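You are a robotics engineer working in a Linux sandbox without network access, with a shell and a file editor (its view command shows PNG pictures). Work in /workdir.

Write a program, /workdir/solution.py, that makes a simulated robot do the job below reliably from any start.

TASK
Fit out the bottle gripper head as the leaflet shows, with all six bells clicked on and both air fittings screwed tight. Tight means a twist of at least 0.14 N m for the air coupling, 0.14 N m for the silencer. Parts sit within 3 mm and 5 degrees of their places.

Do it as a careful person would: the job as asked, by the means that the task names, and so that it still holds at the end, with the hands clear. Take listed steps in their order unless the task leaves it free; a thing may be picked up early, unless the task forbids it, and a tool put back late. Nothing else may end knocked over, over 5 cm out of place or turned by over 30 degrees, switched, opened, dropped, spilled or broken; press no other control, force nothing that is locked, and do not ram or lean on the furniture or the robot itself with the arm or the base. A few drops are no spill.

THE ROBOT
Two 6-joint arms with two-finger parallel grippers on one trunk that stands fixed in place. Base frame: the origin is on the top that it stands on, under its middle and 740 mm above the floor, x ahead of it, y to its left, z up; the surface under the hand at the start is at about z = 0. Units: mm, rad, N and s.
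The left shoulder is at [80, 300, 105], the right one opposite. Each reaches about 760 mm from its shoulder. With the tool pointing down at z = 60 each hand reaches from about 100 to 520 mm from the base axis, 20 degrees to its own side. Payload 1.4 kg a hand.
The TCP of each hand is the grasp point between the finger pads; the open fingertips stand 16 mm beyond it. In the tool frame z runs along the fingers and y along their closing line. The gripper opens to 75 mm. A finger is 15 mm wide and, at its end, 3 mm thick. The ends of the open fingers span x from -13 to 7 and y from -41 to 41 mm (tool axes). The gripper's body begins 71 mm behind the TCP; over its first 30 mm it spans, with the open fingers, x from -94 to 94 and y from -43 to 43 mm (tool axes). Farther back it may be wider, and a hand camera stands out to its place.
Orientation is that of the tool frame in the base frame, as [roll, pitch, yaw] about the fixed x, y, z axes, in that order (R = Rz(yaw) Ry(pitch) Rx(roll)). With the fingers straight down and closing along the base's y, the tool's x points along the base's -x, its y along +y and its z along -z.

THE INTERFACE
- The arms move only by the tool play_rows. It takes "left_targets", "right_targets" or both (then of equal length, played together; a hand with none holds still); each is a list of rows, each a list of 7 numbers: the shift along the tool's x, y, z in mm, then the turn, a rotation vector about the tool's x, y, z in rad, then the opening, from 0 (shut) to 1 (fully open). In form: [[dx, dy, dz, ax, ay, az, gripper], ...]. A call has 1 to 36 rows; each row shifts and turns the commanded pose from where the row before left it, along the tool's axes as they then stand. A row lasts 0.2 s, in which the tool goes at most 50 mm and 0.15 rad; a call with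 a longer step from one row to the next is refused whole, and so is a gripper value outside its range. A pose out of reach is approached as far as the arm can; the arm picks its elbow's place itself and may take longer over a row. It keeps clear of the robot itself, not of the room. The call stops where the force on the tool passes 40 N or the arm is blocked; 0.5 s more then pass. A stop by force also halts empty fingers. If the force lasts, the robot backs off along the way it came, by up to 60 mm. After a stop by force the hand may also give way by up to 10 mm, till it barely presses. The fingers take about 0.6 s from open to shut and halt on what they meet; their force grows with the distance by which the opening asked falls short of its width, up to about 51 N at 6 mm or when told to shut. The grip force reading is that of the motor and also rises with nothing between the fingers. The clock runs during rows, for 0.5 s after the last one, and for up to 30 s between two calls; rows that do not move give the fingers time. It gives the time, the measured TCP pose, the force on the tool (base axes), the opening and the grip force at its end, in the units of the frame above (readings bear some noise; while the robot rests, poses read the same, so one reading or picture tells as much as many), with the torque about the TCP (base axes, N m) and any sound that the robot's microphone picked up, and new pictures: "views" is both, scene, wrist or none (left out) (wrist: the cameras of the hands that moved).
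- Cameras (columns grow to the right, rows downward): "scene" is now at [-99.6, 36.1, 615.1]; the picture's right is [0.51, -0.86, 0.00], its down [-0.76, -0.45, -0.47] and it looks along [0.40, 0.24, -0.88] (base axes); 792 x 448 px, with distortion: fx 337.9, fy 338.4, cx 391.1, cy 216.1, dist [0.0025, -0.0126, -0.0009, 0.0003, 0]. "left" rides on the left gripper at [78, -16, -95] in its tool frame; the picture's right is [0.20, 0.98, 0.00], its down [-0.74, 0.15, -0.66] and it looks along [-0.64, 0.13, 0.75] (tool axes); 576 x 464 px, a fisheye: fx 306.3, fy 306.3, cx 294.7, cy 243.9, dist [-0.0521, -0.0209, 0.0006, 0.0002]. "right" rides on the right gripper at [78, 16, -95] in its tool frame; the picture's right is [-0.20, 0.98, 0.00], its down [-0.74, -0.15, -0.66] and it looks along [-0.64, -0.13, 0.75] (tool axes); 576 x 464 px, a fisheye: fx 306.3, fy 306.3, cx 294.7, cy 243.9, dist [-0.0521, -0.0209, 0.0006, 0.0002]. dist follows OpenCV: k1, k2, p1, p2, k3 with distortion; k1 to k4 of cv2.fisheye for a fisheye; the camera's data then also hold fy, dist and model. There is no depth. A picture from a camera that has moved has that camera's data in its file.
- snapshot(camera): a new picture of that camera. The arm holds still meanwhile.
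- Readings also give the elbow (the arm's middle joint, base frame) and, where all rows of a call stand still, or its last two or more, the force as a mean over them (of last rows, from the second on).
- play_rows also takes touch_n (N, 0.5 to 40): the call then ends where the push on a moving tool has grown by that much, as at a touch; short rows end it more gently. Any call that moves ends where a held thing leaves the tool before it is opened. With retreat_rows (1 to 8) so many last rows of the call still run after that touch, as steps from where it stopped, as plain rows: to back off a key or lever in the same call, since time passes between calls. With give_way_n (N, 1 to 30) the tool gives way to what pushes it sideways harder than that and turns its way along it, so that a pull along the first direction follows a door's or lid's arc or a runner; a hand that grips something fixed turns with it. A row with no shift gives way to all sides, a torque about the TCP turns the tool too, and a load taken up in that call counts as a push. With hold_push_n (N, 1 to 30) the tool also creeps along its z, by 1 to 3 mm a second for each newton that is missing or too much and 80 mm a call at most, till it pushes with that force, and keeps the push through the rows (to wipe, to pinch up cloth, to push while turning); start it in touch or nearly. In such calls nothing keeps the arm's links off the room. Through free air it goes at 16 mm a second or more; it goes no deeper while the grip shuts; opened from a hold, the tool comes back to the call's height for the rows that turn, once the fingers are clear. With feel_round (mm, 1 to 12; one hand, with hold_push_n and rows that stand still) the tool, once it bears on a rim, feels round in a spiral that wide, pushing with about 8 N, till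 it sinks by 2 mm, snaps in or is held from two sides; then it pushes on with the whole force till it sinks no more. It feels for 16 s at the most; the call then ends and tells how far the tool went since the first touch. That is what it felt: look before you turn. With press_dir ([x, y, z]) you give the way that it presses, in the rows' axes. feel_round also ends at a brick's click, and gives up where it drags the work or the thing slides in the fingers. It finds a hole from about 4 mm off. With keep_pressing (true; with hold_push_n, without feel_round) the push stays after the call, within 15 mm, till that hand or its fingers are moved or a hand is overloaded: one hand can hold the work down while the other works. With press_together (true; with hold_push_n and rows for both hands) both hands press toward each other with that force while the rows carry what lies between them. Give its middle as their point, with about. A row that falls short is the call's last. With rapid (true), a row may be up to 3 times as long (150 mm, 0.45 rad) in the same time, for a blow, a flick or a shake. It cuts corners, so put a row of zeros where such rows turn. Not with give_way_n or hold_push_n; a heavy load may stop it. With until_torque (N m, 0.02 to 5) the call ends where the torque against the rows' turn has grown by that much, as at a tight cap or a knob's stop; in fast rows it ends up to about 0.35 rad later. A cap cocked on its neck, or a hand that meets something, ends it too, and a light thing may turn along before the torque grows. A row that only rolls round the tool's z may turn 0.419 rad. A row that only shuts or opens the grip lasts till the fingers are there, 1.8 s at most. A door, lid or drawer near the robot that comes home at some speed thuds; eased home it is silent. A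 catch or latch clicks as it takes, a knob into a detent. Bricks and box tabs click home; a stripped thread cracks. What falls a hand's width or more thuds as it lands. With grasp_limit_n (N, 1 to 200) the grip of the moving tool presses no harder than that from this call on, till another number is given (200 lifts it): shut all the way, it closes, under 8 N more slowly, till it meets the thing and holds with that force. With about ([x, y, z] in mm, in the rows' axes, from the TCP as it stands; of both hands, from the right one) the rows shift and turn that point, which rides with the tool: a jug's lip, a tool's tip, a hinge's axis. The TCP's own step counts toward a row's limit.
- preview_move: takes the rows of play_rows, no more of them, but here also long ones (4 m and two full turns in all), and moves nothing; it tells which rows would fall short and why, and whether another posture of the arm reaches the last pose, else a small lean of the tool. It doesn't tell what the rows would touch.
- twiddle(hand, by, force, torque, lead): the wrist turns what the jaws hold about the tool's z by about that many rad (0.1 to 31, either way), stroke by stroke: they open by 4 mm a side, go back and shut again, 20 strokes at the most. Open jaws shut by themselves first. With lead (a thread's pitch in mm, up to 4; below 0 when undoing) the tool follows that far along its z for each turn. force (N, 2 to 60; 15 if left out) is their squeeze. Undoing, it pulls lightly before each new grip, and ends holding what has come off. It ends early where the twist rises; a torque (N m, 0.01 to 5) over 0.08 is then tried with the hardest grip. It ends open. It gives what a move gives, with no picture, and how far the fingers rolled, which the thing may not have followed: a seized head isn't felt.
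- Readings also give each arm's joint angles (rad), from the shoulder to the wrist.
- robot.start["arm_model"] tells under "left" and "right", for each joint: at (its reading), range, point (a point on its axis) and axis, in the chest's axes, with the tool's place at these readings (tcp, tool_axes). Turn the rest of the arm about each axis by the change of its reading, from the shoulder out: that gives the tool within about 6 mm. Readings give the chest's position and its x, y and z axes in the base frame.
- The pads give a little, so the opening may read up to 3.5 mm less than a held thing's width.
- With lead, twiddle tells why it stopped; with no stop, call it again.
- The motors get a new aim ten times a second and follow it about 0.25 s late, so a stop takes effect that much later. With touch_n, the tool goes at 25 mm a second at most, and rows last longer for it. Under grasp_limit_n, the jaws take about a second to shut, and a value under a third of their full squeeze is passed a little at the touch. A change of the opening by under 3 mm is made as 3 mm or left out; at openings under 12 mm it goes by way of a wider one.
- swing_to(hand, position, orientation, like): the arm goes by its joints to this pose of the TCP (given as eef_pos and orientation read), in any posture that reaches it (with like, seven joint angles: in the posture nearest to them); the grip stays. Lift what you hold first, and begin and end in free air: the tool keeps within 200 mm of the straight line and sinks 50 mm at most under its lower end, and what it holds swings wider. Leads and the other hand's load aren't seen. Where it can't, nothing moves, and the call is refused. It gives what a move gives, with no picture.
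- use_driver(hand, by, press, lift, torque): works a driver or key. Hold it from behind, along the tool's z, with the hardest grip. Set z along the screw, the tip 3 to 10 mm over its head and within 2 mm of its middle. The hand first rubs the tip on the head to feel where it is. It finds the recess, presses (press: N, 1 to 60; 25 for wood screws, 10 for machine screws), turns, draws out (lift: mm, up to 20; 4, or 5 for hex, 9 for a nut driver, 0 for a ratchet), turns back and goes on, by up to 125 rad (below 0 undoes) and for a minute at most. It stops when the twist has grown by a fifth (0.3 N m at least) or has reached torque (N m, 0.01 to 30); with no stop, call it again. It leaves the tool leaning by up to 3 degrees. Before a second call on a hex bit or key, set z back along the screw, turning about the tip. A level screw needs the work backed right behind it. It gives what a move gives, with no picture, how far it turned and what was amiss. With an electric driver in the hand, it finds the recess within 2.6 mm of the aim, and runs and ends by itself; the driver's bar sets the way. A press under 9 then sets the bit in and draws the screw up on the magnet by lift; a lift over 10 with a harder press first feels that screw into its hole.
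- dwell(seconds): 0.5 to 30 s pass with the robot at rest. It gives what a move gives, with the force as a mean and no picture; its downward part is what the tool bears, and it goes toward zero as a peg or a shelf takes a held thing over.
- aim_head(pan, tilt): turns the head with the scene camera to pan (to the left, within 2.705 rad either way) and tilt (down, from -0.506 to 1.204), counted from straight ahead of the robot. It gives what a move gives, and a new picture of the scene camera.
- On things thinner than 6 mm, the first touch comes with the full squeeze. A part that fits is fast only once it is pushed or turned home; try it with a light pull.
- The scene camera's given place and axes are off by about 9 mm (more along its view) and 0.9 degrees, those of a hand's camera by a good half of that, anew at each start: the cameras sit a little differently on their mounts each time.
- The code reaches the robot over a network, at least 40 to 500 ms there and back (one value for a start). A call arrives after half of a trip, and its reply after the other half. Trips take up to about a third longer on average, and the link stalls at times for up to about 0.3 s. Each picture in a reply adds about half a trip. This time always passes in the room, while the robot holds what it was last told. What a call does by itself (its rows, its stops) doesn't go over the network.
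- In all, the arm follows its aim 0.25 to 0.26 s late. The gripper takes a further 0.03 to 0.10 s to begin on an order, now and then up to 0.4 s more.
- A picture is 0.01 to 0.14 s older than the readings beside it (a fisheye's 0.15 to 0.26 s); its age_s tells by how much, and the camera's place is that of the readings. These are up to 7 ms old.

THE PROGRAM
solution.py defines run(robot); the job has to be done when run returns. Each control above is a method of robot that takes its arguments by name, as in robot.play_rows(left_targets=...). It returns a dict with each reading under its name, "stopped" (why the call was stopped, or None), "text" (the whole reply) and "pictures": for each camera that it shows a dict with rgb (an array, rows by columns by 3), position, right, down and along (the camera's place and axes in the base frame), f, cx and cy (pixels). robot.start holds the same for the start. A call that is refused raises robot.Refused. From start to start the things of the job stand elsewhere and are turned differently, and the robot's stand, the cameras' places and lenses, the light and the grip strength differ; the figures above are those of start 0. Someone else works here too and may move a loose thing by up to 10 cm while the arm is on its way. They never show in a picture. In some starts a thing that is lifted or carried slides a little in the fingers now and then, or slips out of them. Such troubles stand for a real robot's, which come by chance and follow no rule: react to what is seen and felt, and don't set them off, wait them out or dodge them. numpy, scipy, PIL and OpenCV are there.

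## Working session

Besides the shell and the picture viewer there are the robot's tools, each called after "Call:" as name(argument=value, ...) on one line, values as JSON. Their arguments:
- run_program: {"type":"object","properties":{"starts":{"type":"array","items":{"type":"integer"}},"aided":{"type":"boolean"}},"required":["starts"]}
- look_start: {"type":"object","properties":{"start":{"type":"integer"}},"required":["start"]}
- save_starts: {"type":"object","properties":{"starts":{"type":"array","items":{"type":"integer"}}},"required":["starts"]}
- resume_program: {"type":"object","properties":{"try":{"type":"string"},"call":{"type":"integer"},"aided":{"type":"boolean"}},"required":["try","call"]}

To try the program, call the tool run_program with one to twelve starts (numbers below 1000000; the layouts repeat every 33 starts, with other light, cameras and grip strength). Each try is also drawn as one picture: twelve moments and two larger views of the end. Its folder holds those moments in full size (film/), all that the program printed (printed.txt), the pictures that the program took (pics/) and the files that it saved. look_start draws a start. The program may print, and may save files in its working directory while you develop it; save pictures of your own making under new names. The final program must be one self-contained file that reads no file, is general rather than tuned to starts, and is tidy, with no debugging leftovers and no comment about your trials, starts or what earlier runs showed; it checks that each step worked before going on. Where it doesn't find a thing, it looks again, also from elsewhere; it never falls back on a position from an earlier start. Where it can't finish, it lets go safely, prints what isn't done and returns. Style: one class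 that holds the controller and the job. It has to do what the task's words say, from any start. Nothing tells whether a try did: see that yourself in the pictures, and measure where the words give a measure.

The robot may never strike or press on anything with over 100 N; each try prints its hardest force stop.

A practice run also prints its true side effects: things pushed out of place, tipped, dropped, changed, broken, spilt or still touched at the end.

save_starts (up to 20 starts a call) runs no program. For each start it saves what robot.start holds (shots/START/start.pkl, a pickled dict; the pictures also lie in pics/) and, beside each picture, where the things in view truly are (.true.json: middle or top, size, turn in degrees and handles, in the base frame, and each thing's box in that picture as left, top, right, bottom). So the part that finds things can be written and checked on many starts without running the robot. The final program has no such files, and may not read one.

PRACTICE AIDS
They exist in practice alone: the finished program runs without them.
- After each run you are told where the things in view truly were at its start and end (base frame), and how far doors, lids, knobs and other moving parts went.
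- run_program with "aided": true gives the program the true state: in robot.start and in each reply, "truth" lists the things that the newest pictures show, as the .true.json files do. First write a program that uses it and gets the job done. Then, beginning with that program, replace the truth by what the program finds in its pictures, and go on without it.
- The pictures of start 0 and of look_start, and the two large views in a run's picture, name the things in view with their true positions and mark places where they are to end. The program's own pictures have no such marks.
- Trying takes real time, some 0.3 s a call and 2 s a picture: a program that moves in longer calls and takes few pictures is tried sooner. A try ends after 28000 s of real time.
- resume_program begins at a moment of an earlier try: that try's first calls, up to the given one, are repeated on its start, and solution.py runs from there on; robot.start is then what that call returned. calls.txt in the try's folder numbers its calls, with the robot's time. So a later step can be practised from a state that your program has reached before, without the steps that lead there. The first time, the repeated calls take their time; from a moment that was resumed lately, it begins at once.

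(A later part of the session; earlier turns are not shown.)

View /workdir/v/a.png

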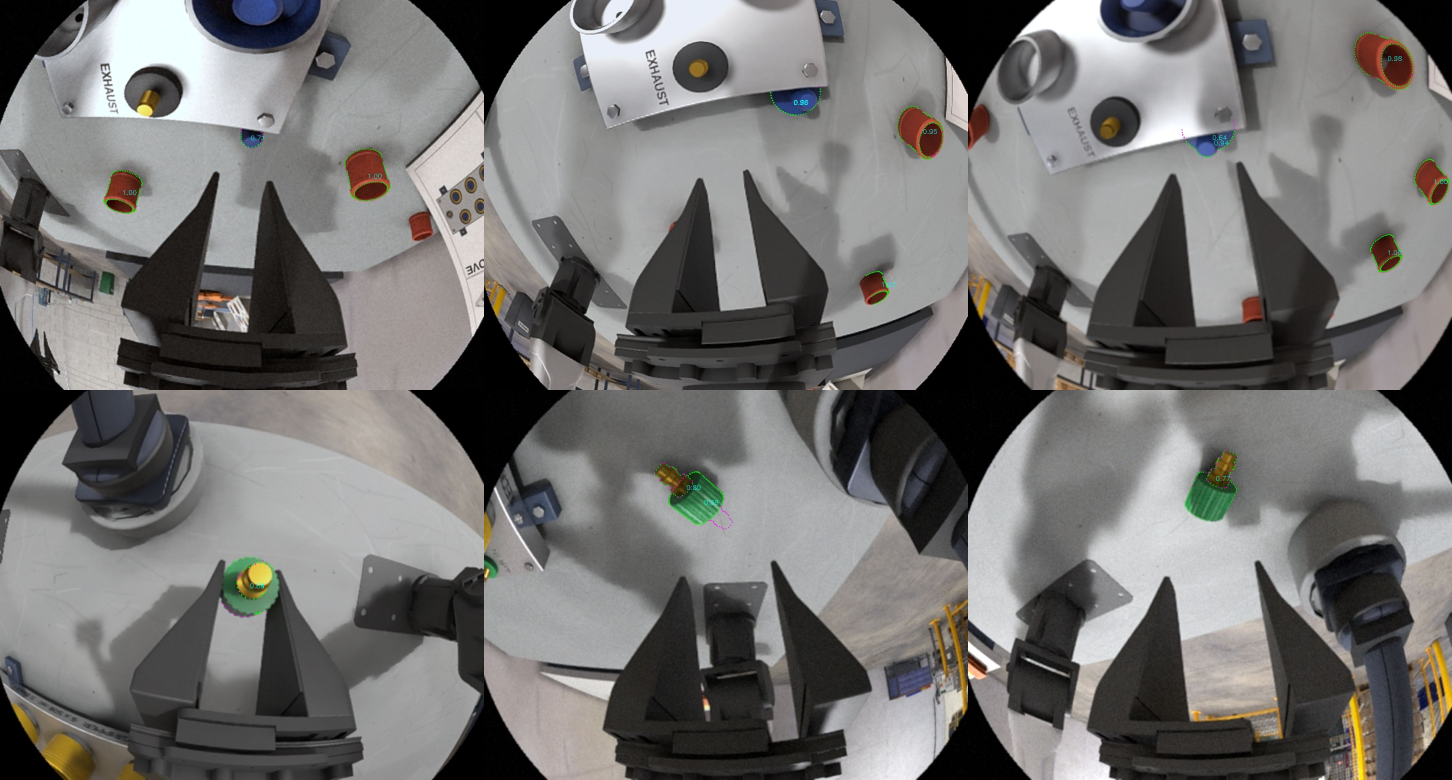

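```bash
cd /workdir && wc -l src/*.py && cat src/a_head.py src/b_geom.py
```

```text
  107 src/a_head.py
  138 src/b_geom.py
  391 src/c_vision.py
  132 src/d_room.py
  431 src/e_job.py
  168 src/f_job.py
  324 src/g_job.py
    4 src/z_run.py
 1695 total
"""Fits out the bottle gripper head: six pins, six sleeves, six bells, the air coupling, the silencer.

The arms' readings are some degrees off, so each arm is first calibrated against the head's plate with
its own camera. Parts are then found by colour, measured by fitting their outlines, and steered home
by eye. Lengths are in mm, angles in rad; a pose is a 4 x 4 matrix.
"""
from itertools import product
from types import SimpleNamespace as Record

import cv2
import numpy as np
from scipy.spatial.transform import Rotation

# ---------------------------------------------------------------- the robot

SIDE = {"left": 1, "right": -1}
JOINT_LOW = np.array([-2.583, -1.536, 0.035, -1.536, 0.035, -2.059])
JOINT_HIGH = np.array([3.019, 2.059, 3.054, 1.536, 3.107, 2.059])
FULL_OPENING = 75.0
# A finger from its tip up: tool z, tool x of its swept back edge, thickness.
FINGER = np.array([(15.5, -5.2, 2.7), (5, -14, 4.6), (-4, -22, 6.3), (-13, -30, 8), (-30, -45, 15),
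                   (-45, -65, 22), (-55, -88, 25), (-70, -90, 25)])
FINGER_FRONT = 6.0
PAD = 8.0  # tool z of the point between the pads that a part is gripped at
LOOKING, CRUISING = 80.0, 160.0  # heights of the tool for a close look at the table, and on its way
LEEWAY = 0.08
YAWS = np.arange(24) * np.pi / 12
LEANS = np.array([-0.62, -0.2, 0.0, 0.17, 0.35, 0.52, 0.68, 0.82])
PARKED = np.array([-2.0, 0.0, 1.2, 1.4, 1.57, 0.0])
TUCKED = np.array([0.0, -0.3, 1.6, 1.4, 1.57, 0.0])
# Its outline as the hand's camera sees it, from the back edge round the tip: x, y beyond the pad, z.
FINGERTIP = np.array([(-22.17, 0.31, -3.96), (-5.21, 0.1, 14.74), (5.22, 0.25, 15.07), (6.01, 2.74, 15.08),
                      (5.88, 7.79, -12.29), (5.82, 21.51, -45.01)])
# An arm's errors: joint zeros, base shift and tilt, camera shift and tilt, sag of four joints per N m.
ARM_MEAN = np.r_[np.zeros(18), np.radians([0.03, 0.15, 0.2, 0.5])]
ARM_SPREAD = np.r_[np.radians([1.2, 1.2, 1.2, 2.5, 2.5, 2.5]), [12.0, 12.0, 4.0], np.radians([1.0, 1.2, 1.0]),
                   [3.5] * 3, np.radians([0.4] * 3), np.radians([0.06, 0.12, 0.3, 0.4])]

# The feet of the mast and of an arm as posts (x, y, radius, top), and the leaning mast as balls (x, y, z, radius).
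MAST_FOOT = np.array([(0, 0, 54, 15), (0, 0, 48, 70), (0, 0, 30, 130)])
ARM_FOOT = np.array([(0, 0, 50, 160)] + [(0, y, 40, 9) for y in (-68, -36, 36, 68)])
MAST = np.linspace((0, 0, 110, 20), (-160, 0, 560, 20), 18)

# ---------------------------------------------------------------- the kit

# The plate is bolted to a bench that stands before a wall; the bench's corners in the plate's frame.
BENCH = np.array([(-375, -650), (475, 650)])
PLATE_HALF = (74.2, 169.3)
PLATE_TOP = 33.7
RIM_TOP = 57.9
PORT_TOP = 38.6
STUD_TOP = 50.1
SOCKETS = [np.array([x, y, 0.0]) for x in (41.26, -41.26) for y in (82.52, 0.0, -82.52)]
FEET = [(x, y, 20, 18) for x in (86, -86) for y in (117, -117)]
PORTS = {"coupling": np.array([0.0, 146.0, 0.0]), "silencer": np.array([0.0, -146.0, 0.0])}

# An edge is sought in brightness (either way round) or where a colour, or darkness, ends.
BRIGHTNESS, BLUE, RED, YELLOW, GREEN, DARK = range(6)


def solid(colour, tubes=(), rings=(), walls=(), inner=()):
    """A turned body: tubes (r, bore, z0, z1) hide things; rings (r, z) and walls (r0, z0, r1, z1) give
    its outline, and inner rings (r, z) show as brightness edges."""
    return Record(colour=colour, tubes=tubes, rings=rings, walls=walls, inner=inner)


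SOCKET = solid(BRIGHTNESS, [(22.5, 20.1, PLATE_TOP, RIM_TOP)], walls=[(22.9, 36, 22.9, 55)],
               inner=[(22.5, RIM_TOP), (20.1, RIM_TOP), (22.9, PLATE_TOP)])
AIR_HOLE = solid(DARK, rings=[(2.75, 34.0)])
STUD = solid(YELLOW, [(4.9, 0, PORT_TOP, STUD_TOP)], [(4.9, STUD_TOP)], [(4.9, 41, 4.9, 48)])
PORT = {kind: solid(colour, [(15.8, 0, 34.0, PORT_TOP)], [(15.8, 34.0), (16.1, PORT_TOP)])
        for kind, colour in (("coupling", GREEN), ("silencer", DARK))}
SHAPE = {
    "pin": [solid(BLUE, [(18.85, 0, 3.6, 4.2), (6.37, 0, 4.2, 33.5), (5, 0, 33.5, 35.6)],
                  [(18.85, 3.6), (18.85, 4.2), (6.37, 33.5), (5, 35.6)], [(6.37, 7, 6.37, 32)])],
    "sleeve": [solid(RED, [(18.83, 15, 1.5, 4), (18, 15, 4, 30), (18.83, 15.9, 30, 32.6), (18, 15.9, 32.6, 33.9)],
                     [(18.83, 1.5), (18.83, 32.6)], [(18, 6, 18, 28)], [(15.9, 33.9)])],
    "bell": [solid(YELLOW, [(26.5, 24.15, 0.3, 49.25)], [(26.6, 0.3), (26.7, 49.25)],
                   [(26.55, 2, 26.55, 47)], [(24.15, 49.8)])],
    "coupling": [solid(GREEN, [(13.4, 0, 0.3, 22)], [(13.4, 0.3), (13.4, 22)], [(13.4, 2, 13.4, 20)]),
                 solid(YELLOW, [(6.8, 0, 22, 28.7), (4.8, 0, 28.7, 35), (5.5, 0, 35, 38), (4.3, 0, 38, 43.5)],
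                       [(6.8, 22), (6.8, 28.7), (5.5, 35), (5.5, 38), (4.3, 43.5)],
                       [(6.8, 23, 6.8, 27.7), (4.8, 29.7, 4.8, 34), (5.5, 35.5, 5.5, 37.5), (4.3, 39, 4.3, 42.5)])],
    "silencer": [solid(DARK, [(13.4, 0, 0.3, 22)], [(13.4, 0.3), (13.4, 22)], [(13.4, 2, 13.4, 20)]),
                 solid(RED, [(11, 0, 22, 23), (9.5, 0, 23, 34), (8.1, 0, 34, 46)], [(8.1, 46)], [(11, 24, 8.3, 45)])],
}

# For each kind of part: radius, height; height and radius of its coloured mark; the height it is gripped at
# when standing and when lying; its width there, and the opening that holds it; the height of its seat, how
# far over that it rests till it is clicked or screwed home, and comes clear; its tilt and height when it lies.
PART = {
    "pin": Record(radius=19, height=36, mark=(10, 13), grip=(28, 19), width=12.8, shut=0,
                  seat=34.0, rest=0.0, depth=25, lying=(1.97, 19.0)),
    "sleeve": Record(radius=19, height=34, mark=(17, 20), grip=(29, 17), width=37.5, shut=28,
                     seat=39.0, rest=0.0, depth=32, lying=(1.571, 19.0)),
    "bell": Record(radius=27, height=50, mark=(25, 29), grip=(36, 25), width=53.0, shut=0,
                   seat=46.2, rest=3.0, depth=27, lying=(1.571, 27.0)),
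    "coupling": Record(radius=14, height=44, mark=(11, 14), grip=(16, 13), width=26.5, shut=0,
                       seat=38.6, rest=5.5, depth=12, lying=(1.571, 13.6)),
    "silencer": Record(radius=14, height=46, mark=(34, 11), grip=(16, 13), width=26.5, shut=0,
                       seat=38.6, rest=5.5, depth=12, lying=(1.571, 13.6)),
}
TIGHT = 0.25  # N m beyond the free-running twist, well over the 0.14 that is asked
LAYERS = ("pin", "sleeve", "bell")
# The leaflet stands behind the plate: half width, length, lean, and its usual place in the plate's frame.
LEAFLET_HALF, LEAFLET_LENGTH, LEAFLET_LEAN, LEAFLET_PLACE = 212.0, 301.0, 0.54, (243.0, 0.0, 0.0)

# ---------------------------------------------------------------- poses and kinematics


def pose(position=(0, 0, 0), turn=(0, 0, 0)):
    """Pose(s) from positions and rotation vectors."""
    position, turn = np.broadcast_arrays(np.asarray(position, float), np.asarray(turn, float))
    T = np.zeros(position.shape[:-1] + (4, 4))
    T[..., :3, :3] = Rotation.from_rotvec(np.array(turn)).as_matrix()
    T[..., :3, 3], T[..., 3, 3] = position, 1
    return T


def hinge(axis, angle, position=(0, 0, 0)):
    """Pose(s) turned about the x, y or z axis (0, 1, 2)."""
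    i, j = (axis + 1) % 3, (axis + 2) % 3
    T = np.zeros(np.shape(angle) + (4, 4))
    T[..., i, i] = T[..., j, j] = np.cos(angle)
    T[..., j, i], T[..., i, j] = np.sin(angle), -np.sin(angle)
    T[..., axis, axis], T[..., 3, 3], T[..., :3, 3] = 1, 1, position
    return T


def inverse(T):
    return np.linalg.inv(T)


def twist(T):
    """Shift and rotation vector of pose(s)."""
    return np.concatenate([T[..., :3, 3], Rotation.from_matrix(T[..., :3, :3]).as_rotvec()], -1)


def untwist(x):
    return pose(x[..., :3], x[..., 3:])


def carry(T, points):
    return np.asarray(points) @ np.swapaxes(T[..., :3, :3], -1, -2) + (T[:3, 3] if T.ndim == 2 else T[:, None, :3, 3])


def unit(v):
    return v / (np.linalg.norm(v, axis=-1, keepdims=True) + 1e-12)


def spread(shift, degrees):
    """Covariance of a twist."""
    return np.diag(np.r_[np.broadcast_to(shift, 3), np.radians(np.broadcast_to(degrees, 3))] ** 2)


def seen_from(T, covariance):
    """The covariance of a twist in the frame T, in the frame that T is given in."""
    R = T[:3, :3]
    A = np.block([[R, np.cross(T[:3, 3], R.T).T], [np.zeros((3, 3)), R]])
    return A @ covariance @ A.T


def above(T, height):
    return pose((0, 0, height)) @ T


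def righted(T):
    """The pose with its z axis tipped upright the shortest way."""
    axis = unit(np.cross(T[:3, 2], (0, 0, 1)))
    return pose(T[:3, 3], axis * np.arccos(np.clip(T[2, 2], -1, 1))) @ pose(-T[:3, 3]) @ T


def shoulder(hand):
    return np.array([60.0, 300.0 * SIDE[hand], 105.0])


def links(hand, q):
    """Frames of shoulder, elbow, wrist pitch, wrist centre and tool for joint angles (..., 6)."""
    s = SIDE[hand]
    upper = hinge(2, -s * q[..., 0], shoulder(hand)) @ hinge(1, q[..., 1], (20, 0, 0))
    fore = upper @ hinge(1, q[..., 2], (0, 0, 264))
    pitch = fore @ hinge(1, q[..., 3], (-60, 0, 245))
    wrist = pitch @ hinge(0, s * (np.pi / 2 - q[..., 4]), (0, 0, 74))
    return upper, fore, pitch, wrist, wrist @ hinge(2, -s * q[..., 5]) @ hinge(2, 0, (44, 0, 166.3))


def joints(hand, T):
    """Joint angles for tool pose(s); NaN beyond the arm's length."""
    s = SIDE[hand]
    w = (T @ [-44, 0, -166.3, 1])[..., :3] - shoulder(hand)
    yaw = np.arctan2(w[..., 1], w[..., 0])
    A = hinge(2, -yaw) @ T
    swing = -np.arcsin(np.clip(A[..., 1, 2], -1, 1))
    pitch = np.arctan2(A[..., 0, 2], A[..., 2, 2]) % (2 * np.pi)
    C = hinge(0, -swing) @ hinge(1, -pitch) @ A
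    r = np.hypot(w[..., 0], w[..., 1]) - 20 - 74 * np.sin(pitch)
    z = w[..., 2] - 74 * np.cos(pitch)
    fore = np.hypot(245, 60)
    cosine = (r * r + z * z - 264 ** 2 - fore ** 2) / (2 * 264 * fore)
    bend = np.arccos(np.where(abs(cosine) < 1, cosine, np.nan))
    lift = np.arctan2(r, z) - np.arctan2(fore * np.sin(bend), 264 + fore * np.cos(bend))
    elbow = bend + np.arctan2(60, 245)
    return np.stack([-s * yaw, lift, elbow, pitch - lift - elbow, np.pi / 2 - s * swing,
                     -s * np.arctan2(C[..., 1, 0], C[..., 0, 0])], -1)


def leeway(q):
    """How far joint angles stay from their limits; 150 mm short of a stretched arm count as a radian."""
    slack = 515 - 516 * np.cos(np.maximum(q[..., 2] - 0.24, 0) / 2)
    room = np.minimum(np.minimum(q - JOINT_LOW, JOINT_HIGH - q).min(-1), slack / 150)
    return np.nan_to_num(room, nan=-1.0)


def sagging(hand, q, errors):
    """True less read joint angles: zero errors and the sag under the arm's own weight."""
    upper, fore, pitch, wrist, tool = links(hand, q)
    at = [T[..., :3, 3] for T in (upper, fore, pitch, wrist)]
    axes = [upper[..., :3, 1]] * 3 + [-SIDE[hand] * wrist[..., :3, 0]]
    centres = [(at[0] + at[1]) / 2, (at[1] + at[2]) / 2, 0.3 * at[2] + 0.7 * at[3], at[3] + 54 * tool[..., :3, 2]]
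    weights = [12.7, 9.8, 4.4, 9.8]
    offset = np.zeros(np.shape(q)) + errors[:6]
    for j in range(4):
        lever = sum(w * (c - at[j]) for w, c in zip(weights[j:], centres[j:])) / 1000
        offset[..., j + 1] += errors[18 + j] * (lever[..., 0] * axes[j][..., 1] - lever[..., 1] * axes[j][..., 0])
    return offset


def footing(hand, errors):
    """How the arm's base truly stands."""
    return pose(shoulder(hand) + errors[6:9], errors[9:12]) @ pose(-shoulder(hand))


def true_tool(hand, q, errors):
    return footing(hand, errors) @ links(hand, q + sagging(hand, q, errors))[-1]


def camera_mount(hand, errors):
    s = SIDE[hand]
    down, along = unit(np.array([-0.7385, 0.1528 * s, -0.6567])), unit(np.array([-0.643, 0.1333 * s, 0.7542]))
    right = unit(np.cross(down, along))
    T = pose(np.array([78, -16 * s, -95]) + errors[12:15], errors[15:18])
    T[:3, :3] = T[:3, :3] @ np.column_stack([right, np.cross(along, right), along])
    return T
```

```bash
cd /workdir && cat src/c_vision.py
```

```text
# ---------------------------------------------------------------- pictures


def develop(picture):
    """A picture with its lens, white-balanced and split into the channels that edges are sought in."""
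    rgb = picture["rgb"].astype(np.float32)
    view = Record(focal=np.array([picture["f"], picture.get("fy", picture["f"])]), fields={},
                  centre=np.array([picture["cx"], picture["cy"]]), dist=np.array(picture["dist"], float),
                  fisheye=picture["model"] == "fisheye", pose=pose(picture["position"]))
    u, _, vt = np.linalg.svd(np.column_stack([picture["right"], picture["down"], picture["along"]]))
    view.pose[:3, :3] = u @ vt
    rows, columns = np.indices(rgb.shape[:2])
    view.lit = np.zeros(rgb.shape[:2], bool)
    view.lit[3:-3, 3:-3] = True
    if view.fisheye:
        view.lit &= np.hypot(columns - view.centre[0], rows - view.centre[1]) < 0.98 * view.focal[0]
    sample = rgb[view.lit][::7]
    sample = sample[(sample.min(1) > 50) & (sample.max(1) < 245)]
    view.rgb = rgb / np.median(sample / sample.mean(1, keepdims=True), 0) * (150 / np.median(sample))
    r, g, b = cv2.split(cv2.GaussianBlur(view.rgb, (0, 0), 0.6))
    grey = (r + g + b) / 3
    view.channels = [grey, b - (r + g) / 2, r - (g + b) / 2, (r + g) / 2 - b, g - (r + b) / 2, -grey]
    view.free = view.lit.copy()
    return view


def project(view, P):
    """Pixels of points in the camera's frame."""
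    k = view.dist
    if view.fisheye:
        r = np.hypot(P[..., 0], P[..., 1]) + 1e-9
        t = np.minimum(np.arctan2(r, P[..., 2]), 1.35)
        scale = t * (1 + t ** 2 * (k[0] + t ** 2 * (k[1] + t ** 2 * (k[2] + t ** 2 * k[3])))) / r
        return P[..., :2] * scale[..., None] * view.focal + view.centre
    z = np.maximum(P[..., 2], 1e-3)
    x, y = np.clip(P[..., 0] / z, -1.7, 1.7), np.clip(P[..., 1] / z, -1.2, 1.2)
    r2 = x * x + y * y
    d = 1 + r2 * (k[0] + r2 * (k[1] + r2 * k[4]))
    return np.stack([x * d + 2 * k[2] * x * y + k[3] * (r2 + 2 * x * x),
                     y * d + k[2] * (r2 + 2 * y * y) + 2 * k[3] * x * y], -1) * view.focal + view.centre


def pixels(view, points):
    """Pixels of points in the base frame."""
    return project(view, carry(inverse(view.pose), points))


def ground(view, uv, z):
    """The points at height z that pixels show; NaN for those above the horizon."""
    K = np.array([[view.focal[0], 0, view.centre[0]], [0, view.focal[1], view.centre[1]], [0, 0, 1]])
    undistort = cv2.fisheye.undistortPoints if view.fisheye else cv2.undistortPoints
    flat = undistort(np.array(uv, float).reshape(-1, 1, 2), K, view.dist).reshape(-1, 2)
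    rays = np.column_stack([flat, np.ones(len(flat))]) @ view.pose[:3, :3].T
    eye = view.pose[:3, 3]
    return eye + rays * ((z - eye[2]) / np.where(rays[:, 2] < -0.05, rays[:, 2], np.nan))[:, None]


def lookup(mask, uv):
    """A mask's values at pixels; False outside the picture."""
    i = np.rint(np.nan_to_num(uv, nan=-1)).astype(int)
    inside = (i >= 0).all(-1) & (i < mask.shape[::-1]).all(-1)
    return inside & mask[i[..., 1] * inside, i[..., 0] * inside]


def cover(mask, uv, border=0):
    """Clears the convex hull of some pixels in a mask."""
    hull = cv2.convexHull(np.rint(uv).astype(np.int32))
    cv2.fillConvexPoly(mask.view(np.uint8), hull, 0)
    if border:
        cv2.polylines(mask.view(np.uint8), [hull], True, 0, 2 * border)


def colour_masks(view):
    hue, saturation, value = cv2.split(cv2.cvtColor(cv2.GaussianBlur(view.rgb, (0, 0), 0.7) / 255, cv2.COLOR_RGB2HSV))
    vivid = view.free & (value * saturation > 0.07)
    return {"pin": vivid & (hue > 205) & (hue < 240) & (saturation > 0.5),
            "sleeve": vivid & ((hue < 17) | (hue > 350)) & (saturation > 0.55),
            "bell": vivid & (hue > 35) & (hue < 60) & (saturation > 0.6),
            "coupling": vivid & (hue > 110) & (hue < 170) & (saturation > 0.4),
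            "silencer": vivid & (hue > 18) & (hue < 35) & (saturation > 0.4)}


def blobs(mask, least):
    """Centre and area of a mask's patches."""
    count, _, stats, centres = cv2.connectedComponentsWithStats(mask.astype(np.uint8))
    return [(centres[i], stats[i, 4]) for i in range(1, count) if stats[i, 4] >= least]


# ---------------------------------------------------------------- fitting outlines


def crossed(points, eye, tubes, beyond=False):
    """Which tubes (x, y, r, bore, z0, z1) lie on each point's line of sight, in front or also beyond."""
    (px, py, pz), (dx, dy, dz) = points.T[..., None], (eye - points).T[..., None]
    dz = np.where(abs(dz) < 1e-6, 1e-6, dz)
    ta, tb = (tubes[:, 4] + 0.15 - pz) / dz, (tubes[:, 5] - 0.15 - pz) / dz
    t0, t1 = np.maximum(np.minimum(ta, tb), -3 if beyond else 0), np.minimum(np.maximum(ta, tb), 1)
    ox, oy = px - tubes[:, 0], py - tubes[:, 1]
    nearest = np.clip(-(ox * dx + oy * dy) / (dx * dx + dy * dy + 1e-9), t0, np.maximum(t0, t1))
    least, first, last = (np.hypot(ox + t * dx, oy + t * dy) for t in (nearest, t0, t1))
    return (t1 > t0) & (least < tubes[:, 2] - 0.15) & (beyond | (np.maximum(first, last) > tubes[:, 3] + 0.15))


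def line_edges(a, b, outward, colour, step):
    """Edge points along a line, as rows of: point, tangent, outward direction, colour."""
    a, b = np.array(a, float), np.array(b, float)
    count = int(np.linalg.norm(b - a) / step) + 1
    t = (np.arange(count)[:, None] + 0.5) / count
    return np.column_stack([a + t * (b - a), np.tile([*unit(b - a), *outward, colour], (count, 1))])


def outline(bodies, eye, step=3.0, lines=(), screens=()):
    """The edge points of upright (solid, place) pairs that show from eye; screens only hide things."""
    rows = [line_edges(a, b, (0, 0, 1), BRIGHTNESS, 2 * step) for a, b in lines]
    for body, place in bodies:
        for colour, rings in ((body.colour, body.rings), (BRIGHTNESS, body.inner)):
            for r, z in rings:
                a = np.linspace(0, 2 * np.pi, max(10, int(2 * np.pi * r / step)), endpoint=False)
                out = np.column_stack([np.cos(a), np.sin(a), 0 * a])
                rows.append(np.column_stack([place + r * out + [0, 0, z], np.cross([0, 0, 1], out), out, 0 * a + colour]))
        e = eye - place
        for r0, z0, r1, z1 in body.walls:
            cosine = (r0 + (r1 - r0) / (z1 - z0) * (e[2] - z0)) / (np.hypot(e[0], e[1]) + 1e-9)
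            for sign in (1, -1) if abs(cosine) < 0.9 else ():
                a = np.arctan2(e[1], e[0]) + sign * np.arccos(cosine)
                out = np.array([np.cos(a), np.sin(a), 0])
                rows.append(line_edges(place + r0 * out + [0, 0, z0], place + r1 * out + [0, 0, z1], out, body.colour, step))
    tubes = np.array([(p[0], p[1], r, bore, z0 + p[2], z1 + p[2], body.colour)
                      for body, p in [*bodies, *screens] for r, bore, z0, z1 in body.tubes])
    edges = np.vstack(rows)
    edges = edges[~crossed(edges[:, :3], eye, tubes).any(1)]
    same = (tubes[:, 6] == edges[:, 9:]) & (edges[:, 9:] != BRIGHTNESS)
    return edges[~(crossed(edges[:, :3], eye, tubes, True) & same).any(1)]


def part_model(kind, squash=1.0, screens=()):
    """A part's edge points as a function of the eye's place; a soft one may be squashed along its y."""
    scale, bodies = np.array([1, squash, 1]), [(body, np.zeros(3)) for body in SHAPE[kind]]
    return lambda eye: outline(bodies, eye / scale, 2.0, screens=screens) * [*scale, *scale, 1, 1, 1, 1]


def finger_model(width):
    """The outline of the fingertips, in the tool's frame."""
    rows = []
    for s in (1, -1):
        back, heel, tip, corner, knee, root = (FINGERTIP + [0, width / 2, 0]) * [1, s, 1]
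        rows += [line_edges(a, b, outward, DARK, step) for a, b, outward, step in (
            (back, heel, (0, -s, 0.3), 1.6), (heel, tip, (0, -s, 0.3), 1.3), (tip, corner, (0, 0, 1), 0.45),
            (corner, knee, (0, s, 0), 1.4), (knee, root, (0, s, 0), 3.0))]
    return lambda eye: np.vstack(rows)


def imaged(view, model, T):
    """A model's edge points at pose T in the camera: pixels, normals, colours, pixels per twist."""
    edges = model(inverse(T)[:3, 3])
    P = carry(T, edges[:, :3])
    uv = project(view, P)
    shown = lookup(view.free, uv) & (P[:, 2] > 10)
    edges, P, uv = edges[shown], P[shown], uv[shown]
    D = np.stack([project(view, P + 0.01 * axis) - uv for axis in T[:3, :3].T], -1) / 0.01
    tangent = np.einsum("nij,nj->ni", D, edges[:, 3:6])
    normal = unit(tangent[:, ::-1] * [1, -1])
    normal[np.einsum("ni,nij,nj->n", normal, D, edges[:, 6:9]) < 0] *= -1
    return uv, normal, edges[:, 9].astype(int), np.concatenate([D, np.cross(edges[:, None, :3], D)], -1)


def nearest_edges(view, uv, normal, colour, reach):
    """Distance along each normal to the likeliest edge within reach, and that edge's strength."""
    steps = np.arange(-reach - 1, reach + 1.01, 0.5)
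    grid = (uv[:, None] + normal[:, None] * steps[:, None]).astype(np.float32)
    profile = np.zeros(grid.shape[:2], np.float32)
    for c in np.unique(colour):
        profile[colour == c] = cv2.remap(view.channels[c], grid[colour == c], None, cv2.INTER_CUBIC,
                                         borderMode=cv2.BORDER_REPLICATE)
    fall = profile[:, :-2] - profile[:, 2:]
    fall[colour == BRIGHTNESS] = abs(fall[colour == BRIGHTNESS])
    a, b, c, steps = fall[:, :-2], fall[:, 1:-1], fall[:, 2:], steps[2:-2]
    merit = ((b >= a) & (b > c) & (b > 2.5)) * np.sqrt(abs(b)) * np.exp(-0.7 * (steps / reach) ** 2)
    best = np.arange(len(uv)), merit.argmax(1)
    a, b, c = a[best], b[best], c[best]
    found = merit[best] > 0
    return (steps[best[1]] + 0.25 * (a - c) / np.minimum(a - 2 * b + c, -1e-6)) * found, b * found


def refine(view, model, guess, covariance, start=None, reaches=(4, 2.5, 1.5, 1.5)):
    """Pulls a model's pose in the camera onto the edges nearby, held back by the guess's covariance."""
    T, stiffness = guess if start is None else start, inverse(covariance)
    for reach in reaches:
        uv, normal, colour, J = imaged(view, model, T)
        if len(uv) < 12:
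            return None
        gap, strength = nearest_edges(view, uv, normal, colour, reach)
        J = np.einsum("ni,nij->nj", normal, J)
        back, x = twist(inverse(T) @ guess), np.zeros(6)
        for share in (1, 0.6, 0.4, 0.3):
            weight = np.minimum(strength / 12, 1) / (1 + ((gap - J @ x) / max(0.5, reach * share)) ** 2) ** 2
            information = J.T @ (J * weight[:, None])
            x = np.linalg.solve(information + stiffness, J.T @ (weight * gap) + stiffness @ back)
        T = T @ untwist(x)
    hits = (strength > 4) & (abs(gap - J @ x) < 0.8)
    off = twist(inverse(guess) @ T)
    return Record(pose=T, information=information, pull=stiffness @ off, surprise=np.sqrt(off @ stiffness @ off),
                  score=hits.mean(), count=len(uv), uv=uv, hits=hits)


def edge_field(view, colour, blur):
    """Blurred edge directions of a channel as complex numbers; doubled in angle for brightness."""
    if (colour, blur) not in view.fields:
        gx, gy = (cv2.Sobel(view.channels[colour], -1, *order) / -8 for order in ((1, 0), (0, 1)))
        size = np.hypot(gx, gy) + 1e-6
        field = ((gx + 1j * gy) / size) ** (2 if colour == BRIGHTNESS else 1) * size ** 2 / (size ** 2 + 25) * view.lit
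        view.fields[colour, blur] = (cv2.GaussianBlur(field.real, (0, 0), blur)
                                     + 1j * cv2.GaussianBlur(field.imag, (0, 0), blur)) * np.hypot(1, blur / 1.5)
    return view.fields[colour, blur]


def agreement(view, uv, normal, colour, blur):
    """How well sets of edge points (sets, points, 2) lie on edges that run their way."""
    rows, columns = view.lit.shape
    index = np.clip(uv[..., 1] + 0.5, 0, rows - 1).astype(int) * columns + np.clip(uv[..., 0] + 0.5, 0, columns - 1).astype(int)
    total = np.zeros(len(uv))
    for c in np.unique(colour):
        own = colour == c
        turn = (normal[own] @ [1, -1j]) ** (2 if c == BRIGHTNESS else 1)
        total += (edge_field(view, c, blur).ravel()[index[:, own]] @ turn.astype(np.complex64)).real
    return total / len(colour)


def locate(view, model, guess, covariance):
    """Finds a model's pose in the camera anywhere within the guess's covariance."""
    uv, normal, colour, J = imaged(view, model, guess)
    if len(uv) < 12:
        return None
    random = np.random.default_rng(0)
    few = random.permutation(len(uv))[:260]
    uv, normal, colour = uv[few], normal[few], colour[few]
    root = np.linalg.cholesky(covariance)
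    _, sizes, axes = np.linalg.svd((J[few] @ root).reshape(-1, 6) / np.sqrt(len(few)), full_matrices=False)
    basis = root @ axes.T
    shifts = (J[few] @ basis).reshape(-1, 6).T.astype(np.float32)
    tries = random.normal(size=(int(np.clip(np.prod(1 + sizes / 1.2) * 30, 200, 16000)), 6)) * np.where(sizes > 1.5, 1.3, 0.3)
    for blur, keep in ((3.5, 40), (2.5, 30), (1.5, 20), (1.0, 12)):
        merit = np.concatenate([agreement(view, uv + (batch @ shifts).reshape(len(batch), -1, 2), normal, colour, blur)
                                for batch in np.array_split(tries, len(tries) // 2000 + 1)])
        merit -= 0.003 * (tries ** 2).sum(1)
        leaders = []
        for x in tries[np.argsort(-merit)[:600]]:
            if len(leaders) < keep and (not leaders or np.linalg.norm((leaders - x) * sizes, axis=1).min() > blur):
                leaders.append(x)
        jitter = random.normal(size=(60, 1, 6)) * np.minimum(0.45 * blur / (sizes + 1e-6), 0.6)
        tries = np.vstack([leaders, (leaders + jitter).reshape(-1, 6)])
    fits = [refine(view, model, guess, covariance, guess @ untwist(basis @ x)) for x in leaders[:3 if sizes[0] > 4 else 1]]
    return max(filter(None, fits), key=lambda fit: fit.score - 0.002 * fit.surprise ** 2, default=None)


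def plate_model(stages=(0,) * 6, fitted=(), step=3.5):
    """The plate's edges when each socket holds so many of pin, sleeve and bell."""
    bodies, screens = [], []
    for place, stage in zip(SOCKETS, stages):
        parts = [(SHAPE[kind][0], place + [0, 0, PART[kind].seat]) for kind in LAYERS[:stage]]
        bodies += [(SOCKET, place)] + [(AIR_HOLE, place + [0, -11, 0])] * (stage == 0) + parts[2:]
        screens += parts[:2]
    for kind, place in PORTS.items():
        bodies += [(PORT[kind], place)] + [(STUD, place)] * (kind not in fitted)
        screens += [(body, place + [0, 0, PORT_TOP]) for body in SHAPE[kind] if kind in fitted]
    corners = [(a * PLATE_HALF[0], b * PLATE_HALF[1], PLATE_TOP) for a, b in ((1, 1), (1, -1), (-1, -1), (-1, 1))]
    return lambda eye: outline(bodies, eye, step, list(zip(corners, corners[1:] + corners[:1])), screens)


def find_plate(view):
    """The plate in a scene picture: tries every turn about each green patch."""
    model, to_camera, trials = plate_model(), inverse(view.pose), []
    nudges = np.array([(u, v) for u in range(-4, 5, 2) for v in range(-4, 5, 2)])[:, None]
    for centre, _ in blobs(colour_masks(view)["coupling"], 25):
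        port = ground(view, centre, PORT_TOP)[0] * [1, 1, 0]
        if not np.linalg.norm(port) < 800:
            continue
        for yaw in np.radians(np.arange(-90, 91, 2.0)):
            T = to_camera @ hinge(2, yaw, port) @ pose(-PORTS["coupling"])
            uv, normal, colour, _ = imaged(view, model, T)
            if len(uv) > 300:
                trials.append((agreement(view, uv + nudges, normal, colour, 1.5).max(), T))
    trials.sort(key=lambda trial: -trial[0])
    fits = [locate(view, model, T, spread([7, 7, 7], [0.7, 0.7, 1.5])) for _, T in trials[:3]]
    return max(filter(None, fits), key=lambda fit: fit.score, default=None)


def leaflet_corners():
    return carry(hinge(1, LEAFLET_LEAN), [(0, y * LEAFLET_HALF, z * LEAFLET_LENGTH) for y, z in ((1, 1), (-1, 1), (-1, 0), (1, 0))])


def find_leaflet(view, plate):
    corners = leaflet_corners()
    edges = np.vstack([line_edges(corners[k], corners[k - 1], (0, 0, 1), BRIGHTNESS, 5) for k in range(4)])
    return locate(view, lambda eye: edges, inverse(view.pose) @ plate @ pose(LEAFLET_PLACE), spread([25, 45, 1.5], [0.3, 1, 5]))


# ---------------------------------------------------------------- loose parts


def hoops(kind, inset=0.0):
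    """For each tube of a part, the points round its two ends."""
    a = np.arange(12) * np.pi / 6
    return [np.vstack([np.column_stack([(r - inset) * np.cos(a), (r - inset) * np.sin(a), 0 * a + z]) for z in (z0, z1)])
            for body in SHAPE[kind] for r, _, z0, z1 in body.tubes]


def cover_part(mask, view, kind, T, border=2):
    for points in hoops(kind):
        cover(mask, pixels(view, carry(T, points)), border)


def cover_gripper(view, tool, width):
    """Takes the fingers and their housing out of a hand camera's picture."""
    for s in (1, -1):
        slices = [[(x, s * (width / 2 + y), z) for x, y in ((back, 0), (FINGER_FRONT, 0), (FINGER_FRONT, thickness))]
                  for z, back, thickness in FINGER]
        for lower, upper in zip(slices, slices[1:]):
            cover(view.free, pixels(view, carry(tool, lower + upper)), 2)
    housing = [(x, y, z) for x in (-94, 12) for y in (-48, 48) for z in (-58, -100)]
    cover(view.free, pixels(view, carry(tool, housing)), 2)


def cover_balls(view, balls):
    a = np.arange(12)[:, None] * np.pi / 6
    for centre, r in zip(carry(inverse(view.pose), balls[:, :3]), balls[:, 3]):
        if centre[2] > r:
            across = np.linalg.svd(centre[None])[2][1:]
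            cover(view.free, project(view, centre + r * (np.cos(a) * across[0] + np.sin(a) * across[1])))


def tilt(T):
    return np.arccos(np.clip(T[..., 2, 2], -1, 1))


def on_table(T, slack):
    """Covariance of a part's pose when it rests on the table, so many mm from where it is thought to be."""
    return seen_from(inverse(T) @ pose(T[:3, 3]), spread([slack, slack, 1.5], [0.5, 0.5, 10]))


def blocked(room, points, eye):
    """Which points the plate or a post hides from the eye."""
    tubes = np.insert(room.posts, [3, 3], 0, 1)
    start, end = carry(inverse(room.plate), points), carry(inverse(room.plate), eye)
    corners = np.array([(-PLATE_HALF[0], -PLATE_HALF[1], 0), (*PLATE_HALF, PLATE_TOP)])[:, None]
    t = (corners - start) / (end - start + 1e-9)
    return crossed(points, eye, tubes).any(1) | (np.maximum(t.min(0).max(1), 0) < np.minimum(t.max(0).min(1), 1))


def fit_part(view, kind, T, covariance, room=None, **looks):
    """A part's fit with its pose in the base frame, or None where too little of its outline shows."""
    whole = part_model(kind, **looks)

    def model(eye):
        edges = whole(eye)
        return edges[~blocked(room, carry(T, edges[:, :3]), view.pose[:3, 3])] if room else edges

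    fit = locate(view, model, inverse(view.pose) @ T, covariance)
    if fit is None or fit.count < 0.4 * len(whole(inverse(fit.pose)[:3, 3])):
        return None
    fit.pose = view.pose @ fit.pose
    return fit


def identify(view, kind, centre, slack, room):
    """The best fit of a part to a coloured patch: standing, or else lying."""
    facts, model, to_camera = PART[kind], part_model(kind), inverse(view.pose)

    def over_patch(T):
        mark = carry(T, (0, 0, facts.mark[0]))
        return pose(ground(view, centre, mark[2])[0] - mark) @ T

    upright = fit_part(view, kind, over_patch(np.eye(4)), on_table(np.eye(4), slack), room)
    if upright and upright.score > 0.8 and kind in LAYERS:
        return upright
    nudges = np.array([(u, v) for u in range(-6, 7, 2) for v in range(-6, 7, 2)])[:, None]
    guesses = [hinge(2, yaw) @ hinge(1, facts.lying[0], (0, 0, facts.lying[1])) for yaw in np.arange(16) * np.pi / 8]
    trials = []
    for T in map(over_patch, guesses):
        uv, normal, colour, _ = imaged(view, model, to_camera @ T)
        if len(uv) > 20:
            trials.append((agreement(view, uv + nudges, normal, colour, 2.5).max(), T))
    trials.sort(key=lambda trial: -trial[0])
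    fits = [upright] + [fit_part(view, kind, T, on_table(T, slack), room) for _, T in trials[:2]]
    return max(filter(None, fits), key=lambda fit: fit.score + 0.1 * (fit is upright and kind in LAYERS), default=None)


def middle(thing):
    return carry(thing.pose, (0, 0, PART[thing.kind].height / 2))
```

```bash
cd /workdir && cat src/d_room.py
```

```text
# ---------------------------------------------------------------- room to move


def gripper_balls(hand, width):
    """Balls (x, y, z, r) in the tool's frame that fill the fingers, their housing and the camera."""
    balls = []
    for z, count in ((14, 3), (8, 3), (1, 4), (-8, 4), (-18, 4), (-30, 4), (-42, 4), (-55, 4)):
        back, thickness = (np.interp(-z, -FINGER[:, 0], FINGER[:, k]) for k in (1, 2))
        r = thickness / 2
        balls += [(x, s * (width / 2 + r), z, r) for x in np.linspace(back + r, FINGER_FRONT - r, count) for s in (1, -1)]
    balls += [(x, y, -84, 17) for x in np.linspace(-77, -4, 4) for y in (-29, 0, 29)]
    balls += [(x, -SIDE[hand] * y, z, r) for x, y, z, r in ((85, 16, -103, 18), (55, 11, -111, 12), (25, 6, -117, 12))]
    return np.array(balls + [(-44, 0, -130, 38), (-44, 0, -166, 40)], float)


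def part_balls(kind):
    points = np.vstack([ring[::2] for ring in hoops(kind, 2.0)])
    return np.column_stack([points, np.full(len(points), 3.5)])


def moved(T, balls):
    centres = carry(T, balls[:, :3])
    return np.concatenate([centres, np.broadcast_to(balls[:, 3:], centres.shape[:-1] + (1,))], -1)


def arm_balls(hand, q, shares=(0.5, 0.75, 1.0)):
    """Balls (..., n, 4) along the forearm, at these shares of its length; negative ones on the upper arm."""
    base, elbow, pitch = (T[..., :3, 3] for T in links(hand, q)[:3])
    centres = np.stack([elbow + abs(t) * ((pitch if t > 0 else base) - elbow) for t in shares], -2)
    return np.concatenate([centres, np.full(centres.shape[:-1] + (1,), 45.0)], -1)


def part_posts(kind, T):
    """Posts (x, y, r, top) that hold a part."""
    if standing(T):
        tubes = [(0, 0, z1, r) for body in SHAPE[kind] for r, _, _, z1 in body.tubes]
        return moved(T, np.array(tubes, float))[:, [0, 1, 3, 2]]
    radius, height = PART[kind].radius, PART[kind].height
    posts = moved(T, np.array([(0, 0, z, radius + 2) for z in (0.15 * height, 0.5 * height, 0.85 * height)]))[:, [0, 1, 3, 2]]
    return posts + [0, 0, 0, radius]


def outside(*gaps):
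    """Distance from a shape, given how far a point is beyond each of its faces; negative inside."""
    return np.sqrt(sum(np.maximum(gap, 0) ** 2 for gap in gaps)) + np.minimum(np.max(np.broadcast_arrays(*gaps), 0), 0)


def clearance(room, balls):
    """The least distance between each set of balls (sets, n, 4) and the things in the room. The table
    counts only for the large balls, since fingertips and parts are meant to come down to it."""
    balls = balls.astype(np.float32)
    p, r = balls[..., :3], balls[..., 3]
    x, y, z = np.moveaxis(carry(inverse(room.plate), p), -1, 0)
    least = np.minimum(outside(abs(x) - PLATE_HALF[0], abs(y) - PLATE_HALF[1], z - PLATE_TOP), np.where(r > 5, z, 99))
    least = np.minimum(least, BENCH[1, 0] - x)
    x, y, z = np.moveaxis(carry(inverse(room.leaflet), p), -1, 0)
    sine, cosine = np.sin(LEAFLET_LEAN), np.cos(LEAFLET_LEAN)
    least = np.minimum(least, np.max([z * sine - x * cosine, abs(y) - LEAFLET_HALF, z - LEAFLET_LENGTH * cosine,
                                      x - LEAFLET_LENGTH * sine - 30], 0) - 6)
    low, high = p.min((0, 1)) - 70, p.max((0, 1)) + 70
    for x, y, radius, top in room.posts.astype(np.float32):
        if low[0] - radius < x < high[0] + radius and low[1] - radius < y < high[1] + radius and top > low[2]:
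            least = np.minimum(least, outside(np.hypot(p[..., 0] - x, p[..., 1] - y) - radius, p[..., 2] - top))
    for ball in room.balls.astype(np.float32):
        if ((low - ball[3] < ball[:3]) & (ball[:3] < high + ball[3])).all():
            least = np.minimum(least, np.linalg.norm(p - ball[:3], axis=-1) - ball[3] - 8)
    return (least - r).min(-1)


def bench_spots(plate, step, margin):
    """A grid of points on the bench."""
    xs, ys = (np.arange(low + margin, high - margin, step) for low, high in BENCH.T)
    return carry(plate, [(x, y, 0) for x in xs for y in ys])


def on_bench(plate, point):
    x, y, _ = carry(inverse(plate), point)
    return (BENCH[0] < (x, y)).all() and ((x, y) < BENCH[1]).all() and (abs(x) > PLATE_HALF[0] or abs(y) > PLATE_HALF[1])


def leaning(yaw, lean):
    """Tool pose(s) with the pads' point at the origin, pointing down but for a lean toward yaw."""
    return hinge(2, yaw) @ hinge(1, np.pi - np.asarray(lean)) @ pose((0, 0, -PAD))


def between(A, B, step, turn=0.145):
    """Poses along the straight way from A to B, without A."""
    spin = twist(inverse(A) @ B)[3:]
    count = int(max(np.linalg.norm(B[:3, 3] - A[:3, 3]) / step, np.linalg.norm(spin) / turn)) + 1
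    share = np.arange(1, count + 1)[:, None] / count
    poses = A @ pose(turn=share * spin)
    poses[:, :3, 3] += share * (B[:3, 3] - A[:3, 3])
    return list(poses)


def joint_line(hand, a, b):
    """Joint angles along the straight way from a to b, a row apart, without a."""
    tools = links(hand, np.linspace(a, b, 21))[-1]
    steps = twist(inverse(tools[:-1]) @ tools[1:])
    count = int(20 * max(np.linalg.norm(steps[:, :3], axis=1).max() / 44, np.linalg.norm(steps[:, 3:], axis=1).max() / 0.135)) + 1
    return np.linspace(a, b, count + 1)[1:]


def wide_open(kind):
    return min(PART[kind].width + 18, FULL_OPENING)


def standing(T):
    return tilt(T) < 0.3


def grip_point(kind, T):
    return carry(T, (0, 0, PART[kind].grip[0 if standing(T) else 1]))


def lying_grips(kind, T, leans):
    """Tool poses (..., leans, 2) across the axis of lying part(s), from its top's side and from its foot's."""
    heading = np.arctan2(T[..., 1, 2], T[..., 0, 2])[..., None, None] + [np.pi, 0]
    tools = leaning(heading, np.asarray(leans)[:, None])
    tools[..., :3, 3] += (T @ [0, 0, PART[kind].grip[1], 1])[..., None, None, :3]
    return tools


def set_downs(kind, in_hand, spots, yaws, attitude):
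    """Tool poses (spots, yaws), turned like attitude but for their yaw, at which a held part just touches the table."""
    tools = hinge(2, yaws) @ attitude + np.zeros((len(spots), 1, 1, 1))
    part_pose = tools @ in_hand
    tools[..., :2, 3] += spots[:, None, :2] - (part_pose @ [0, 0, PART[kind].grip[1], 1])[..., :2]
    tools[..., 2, 3] -= carry(attitude @ in_hand, np.vstack(hoops(kind)))[:, 2].min()
    return tools
```

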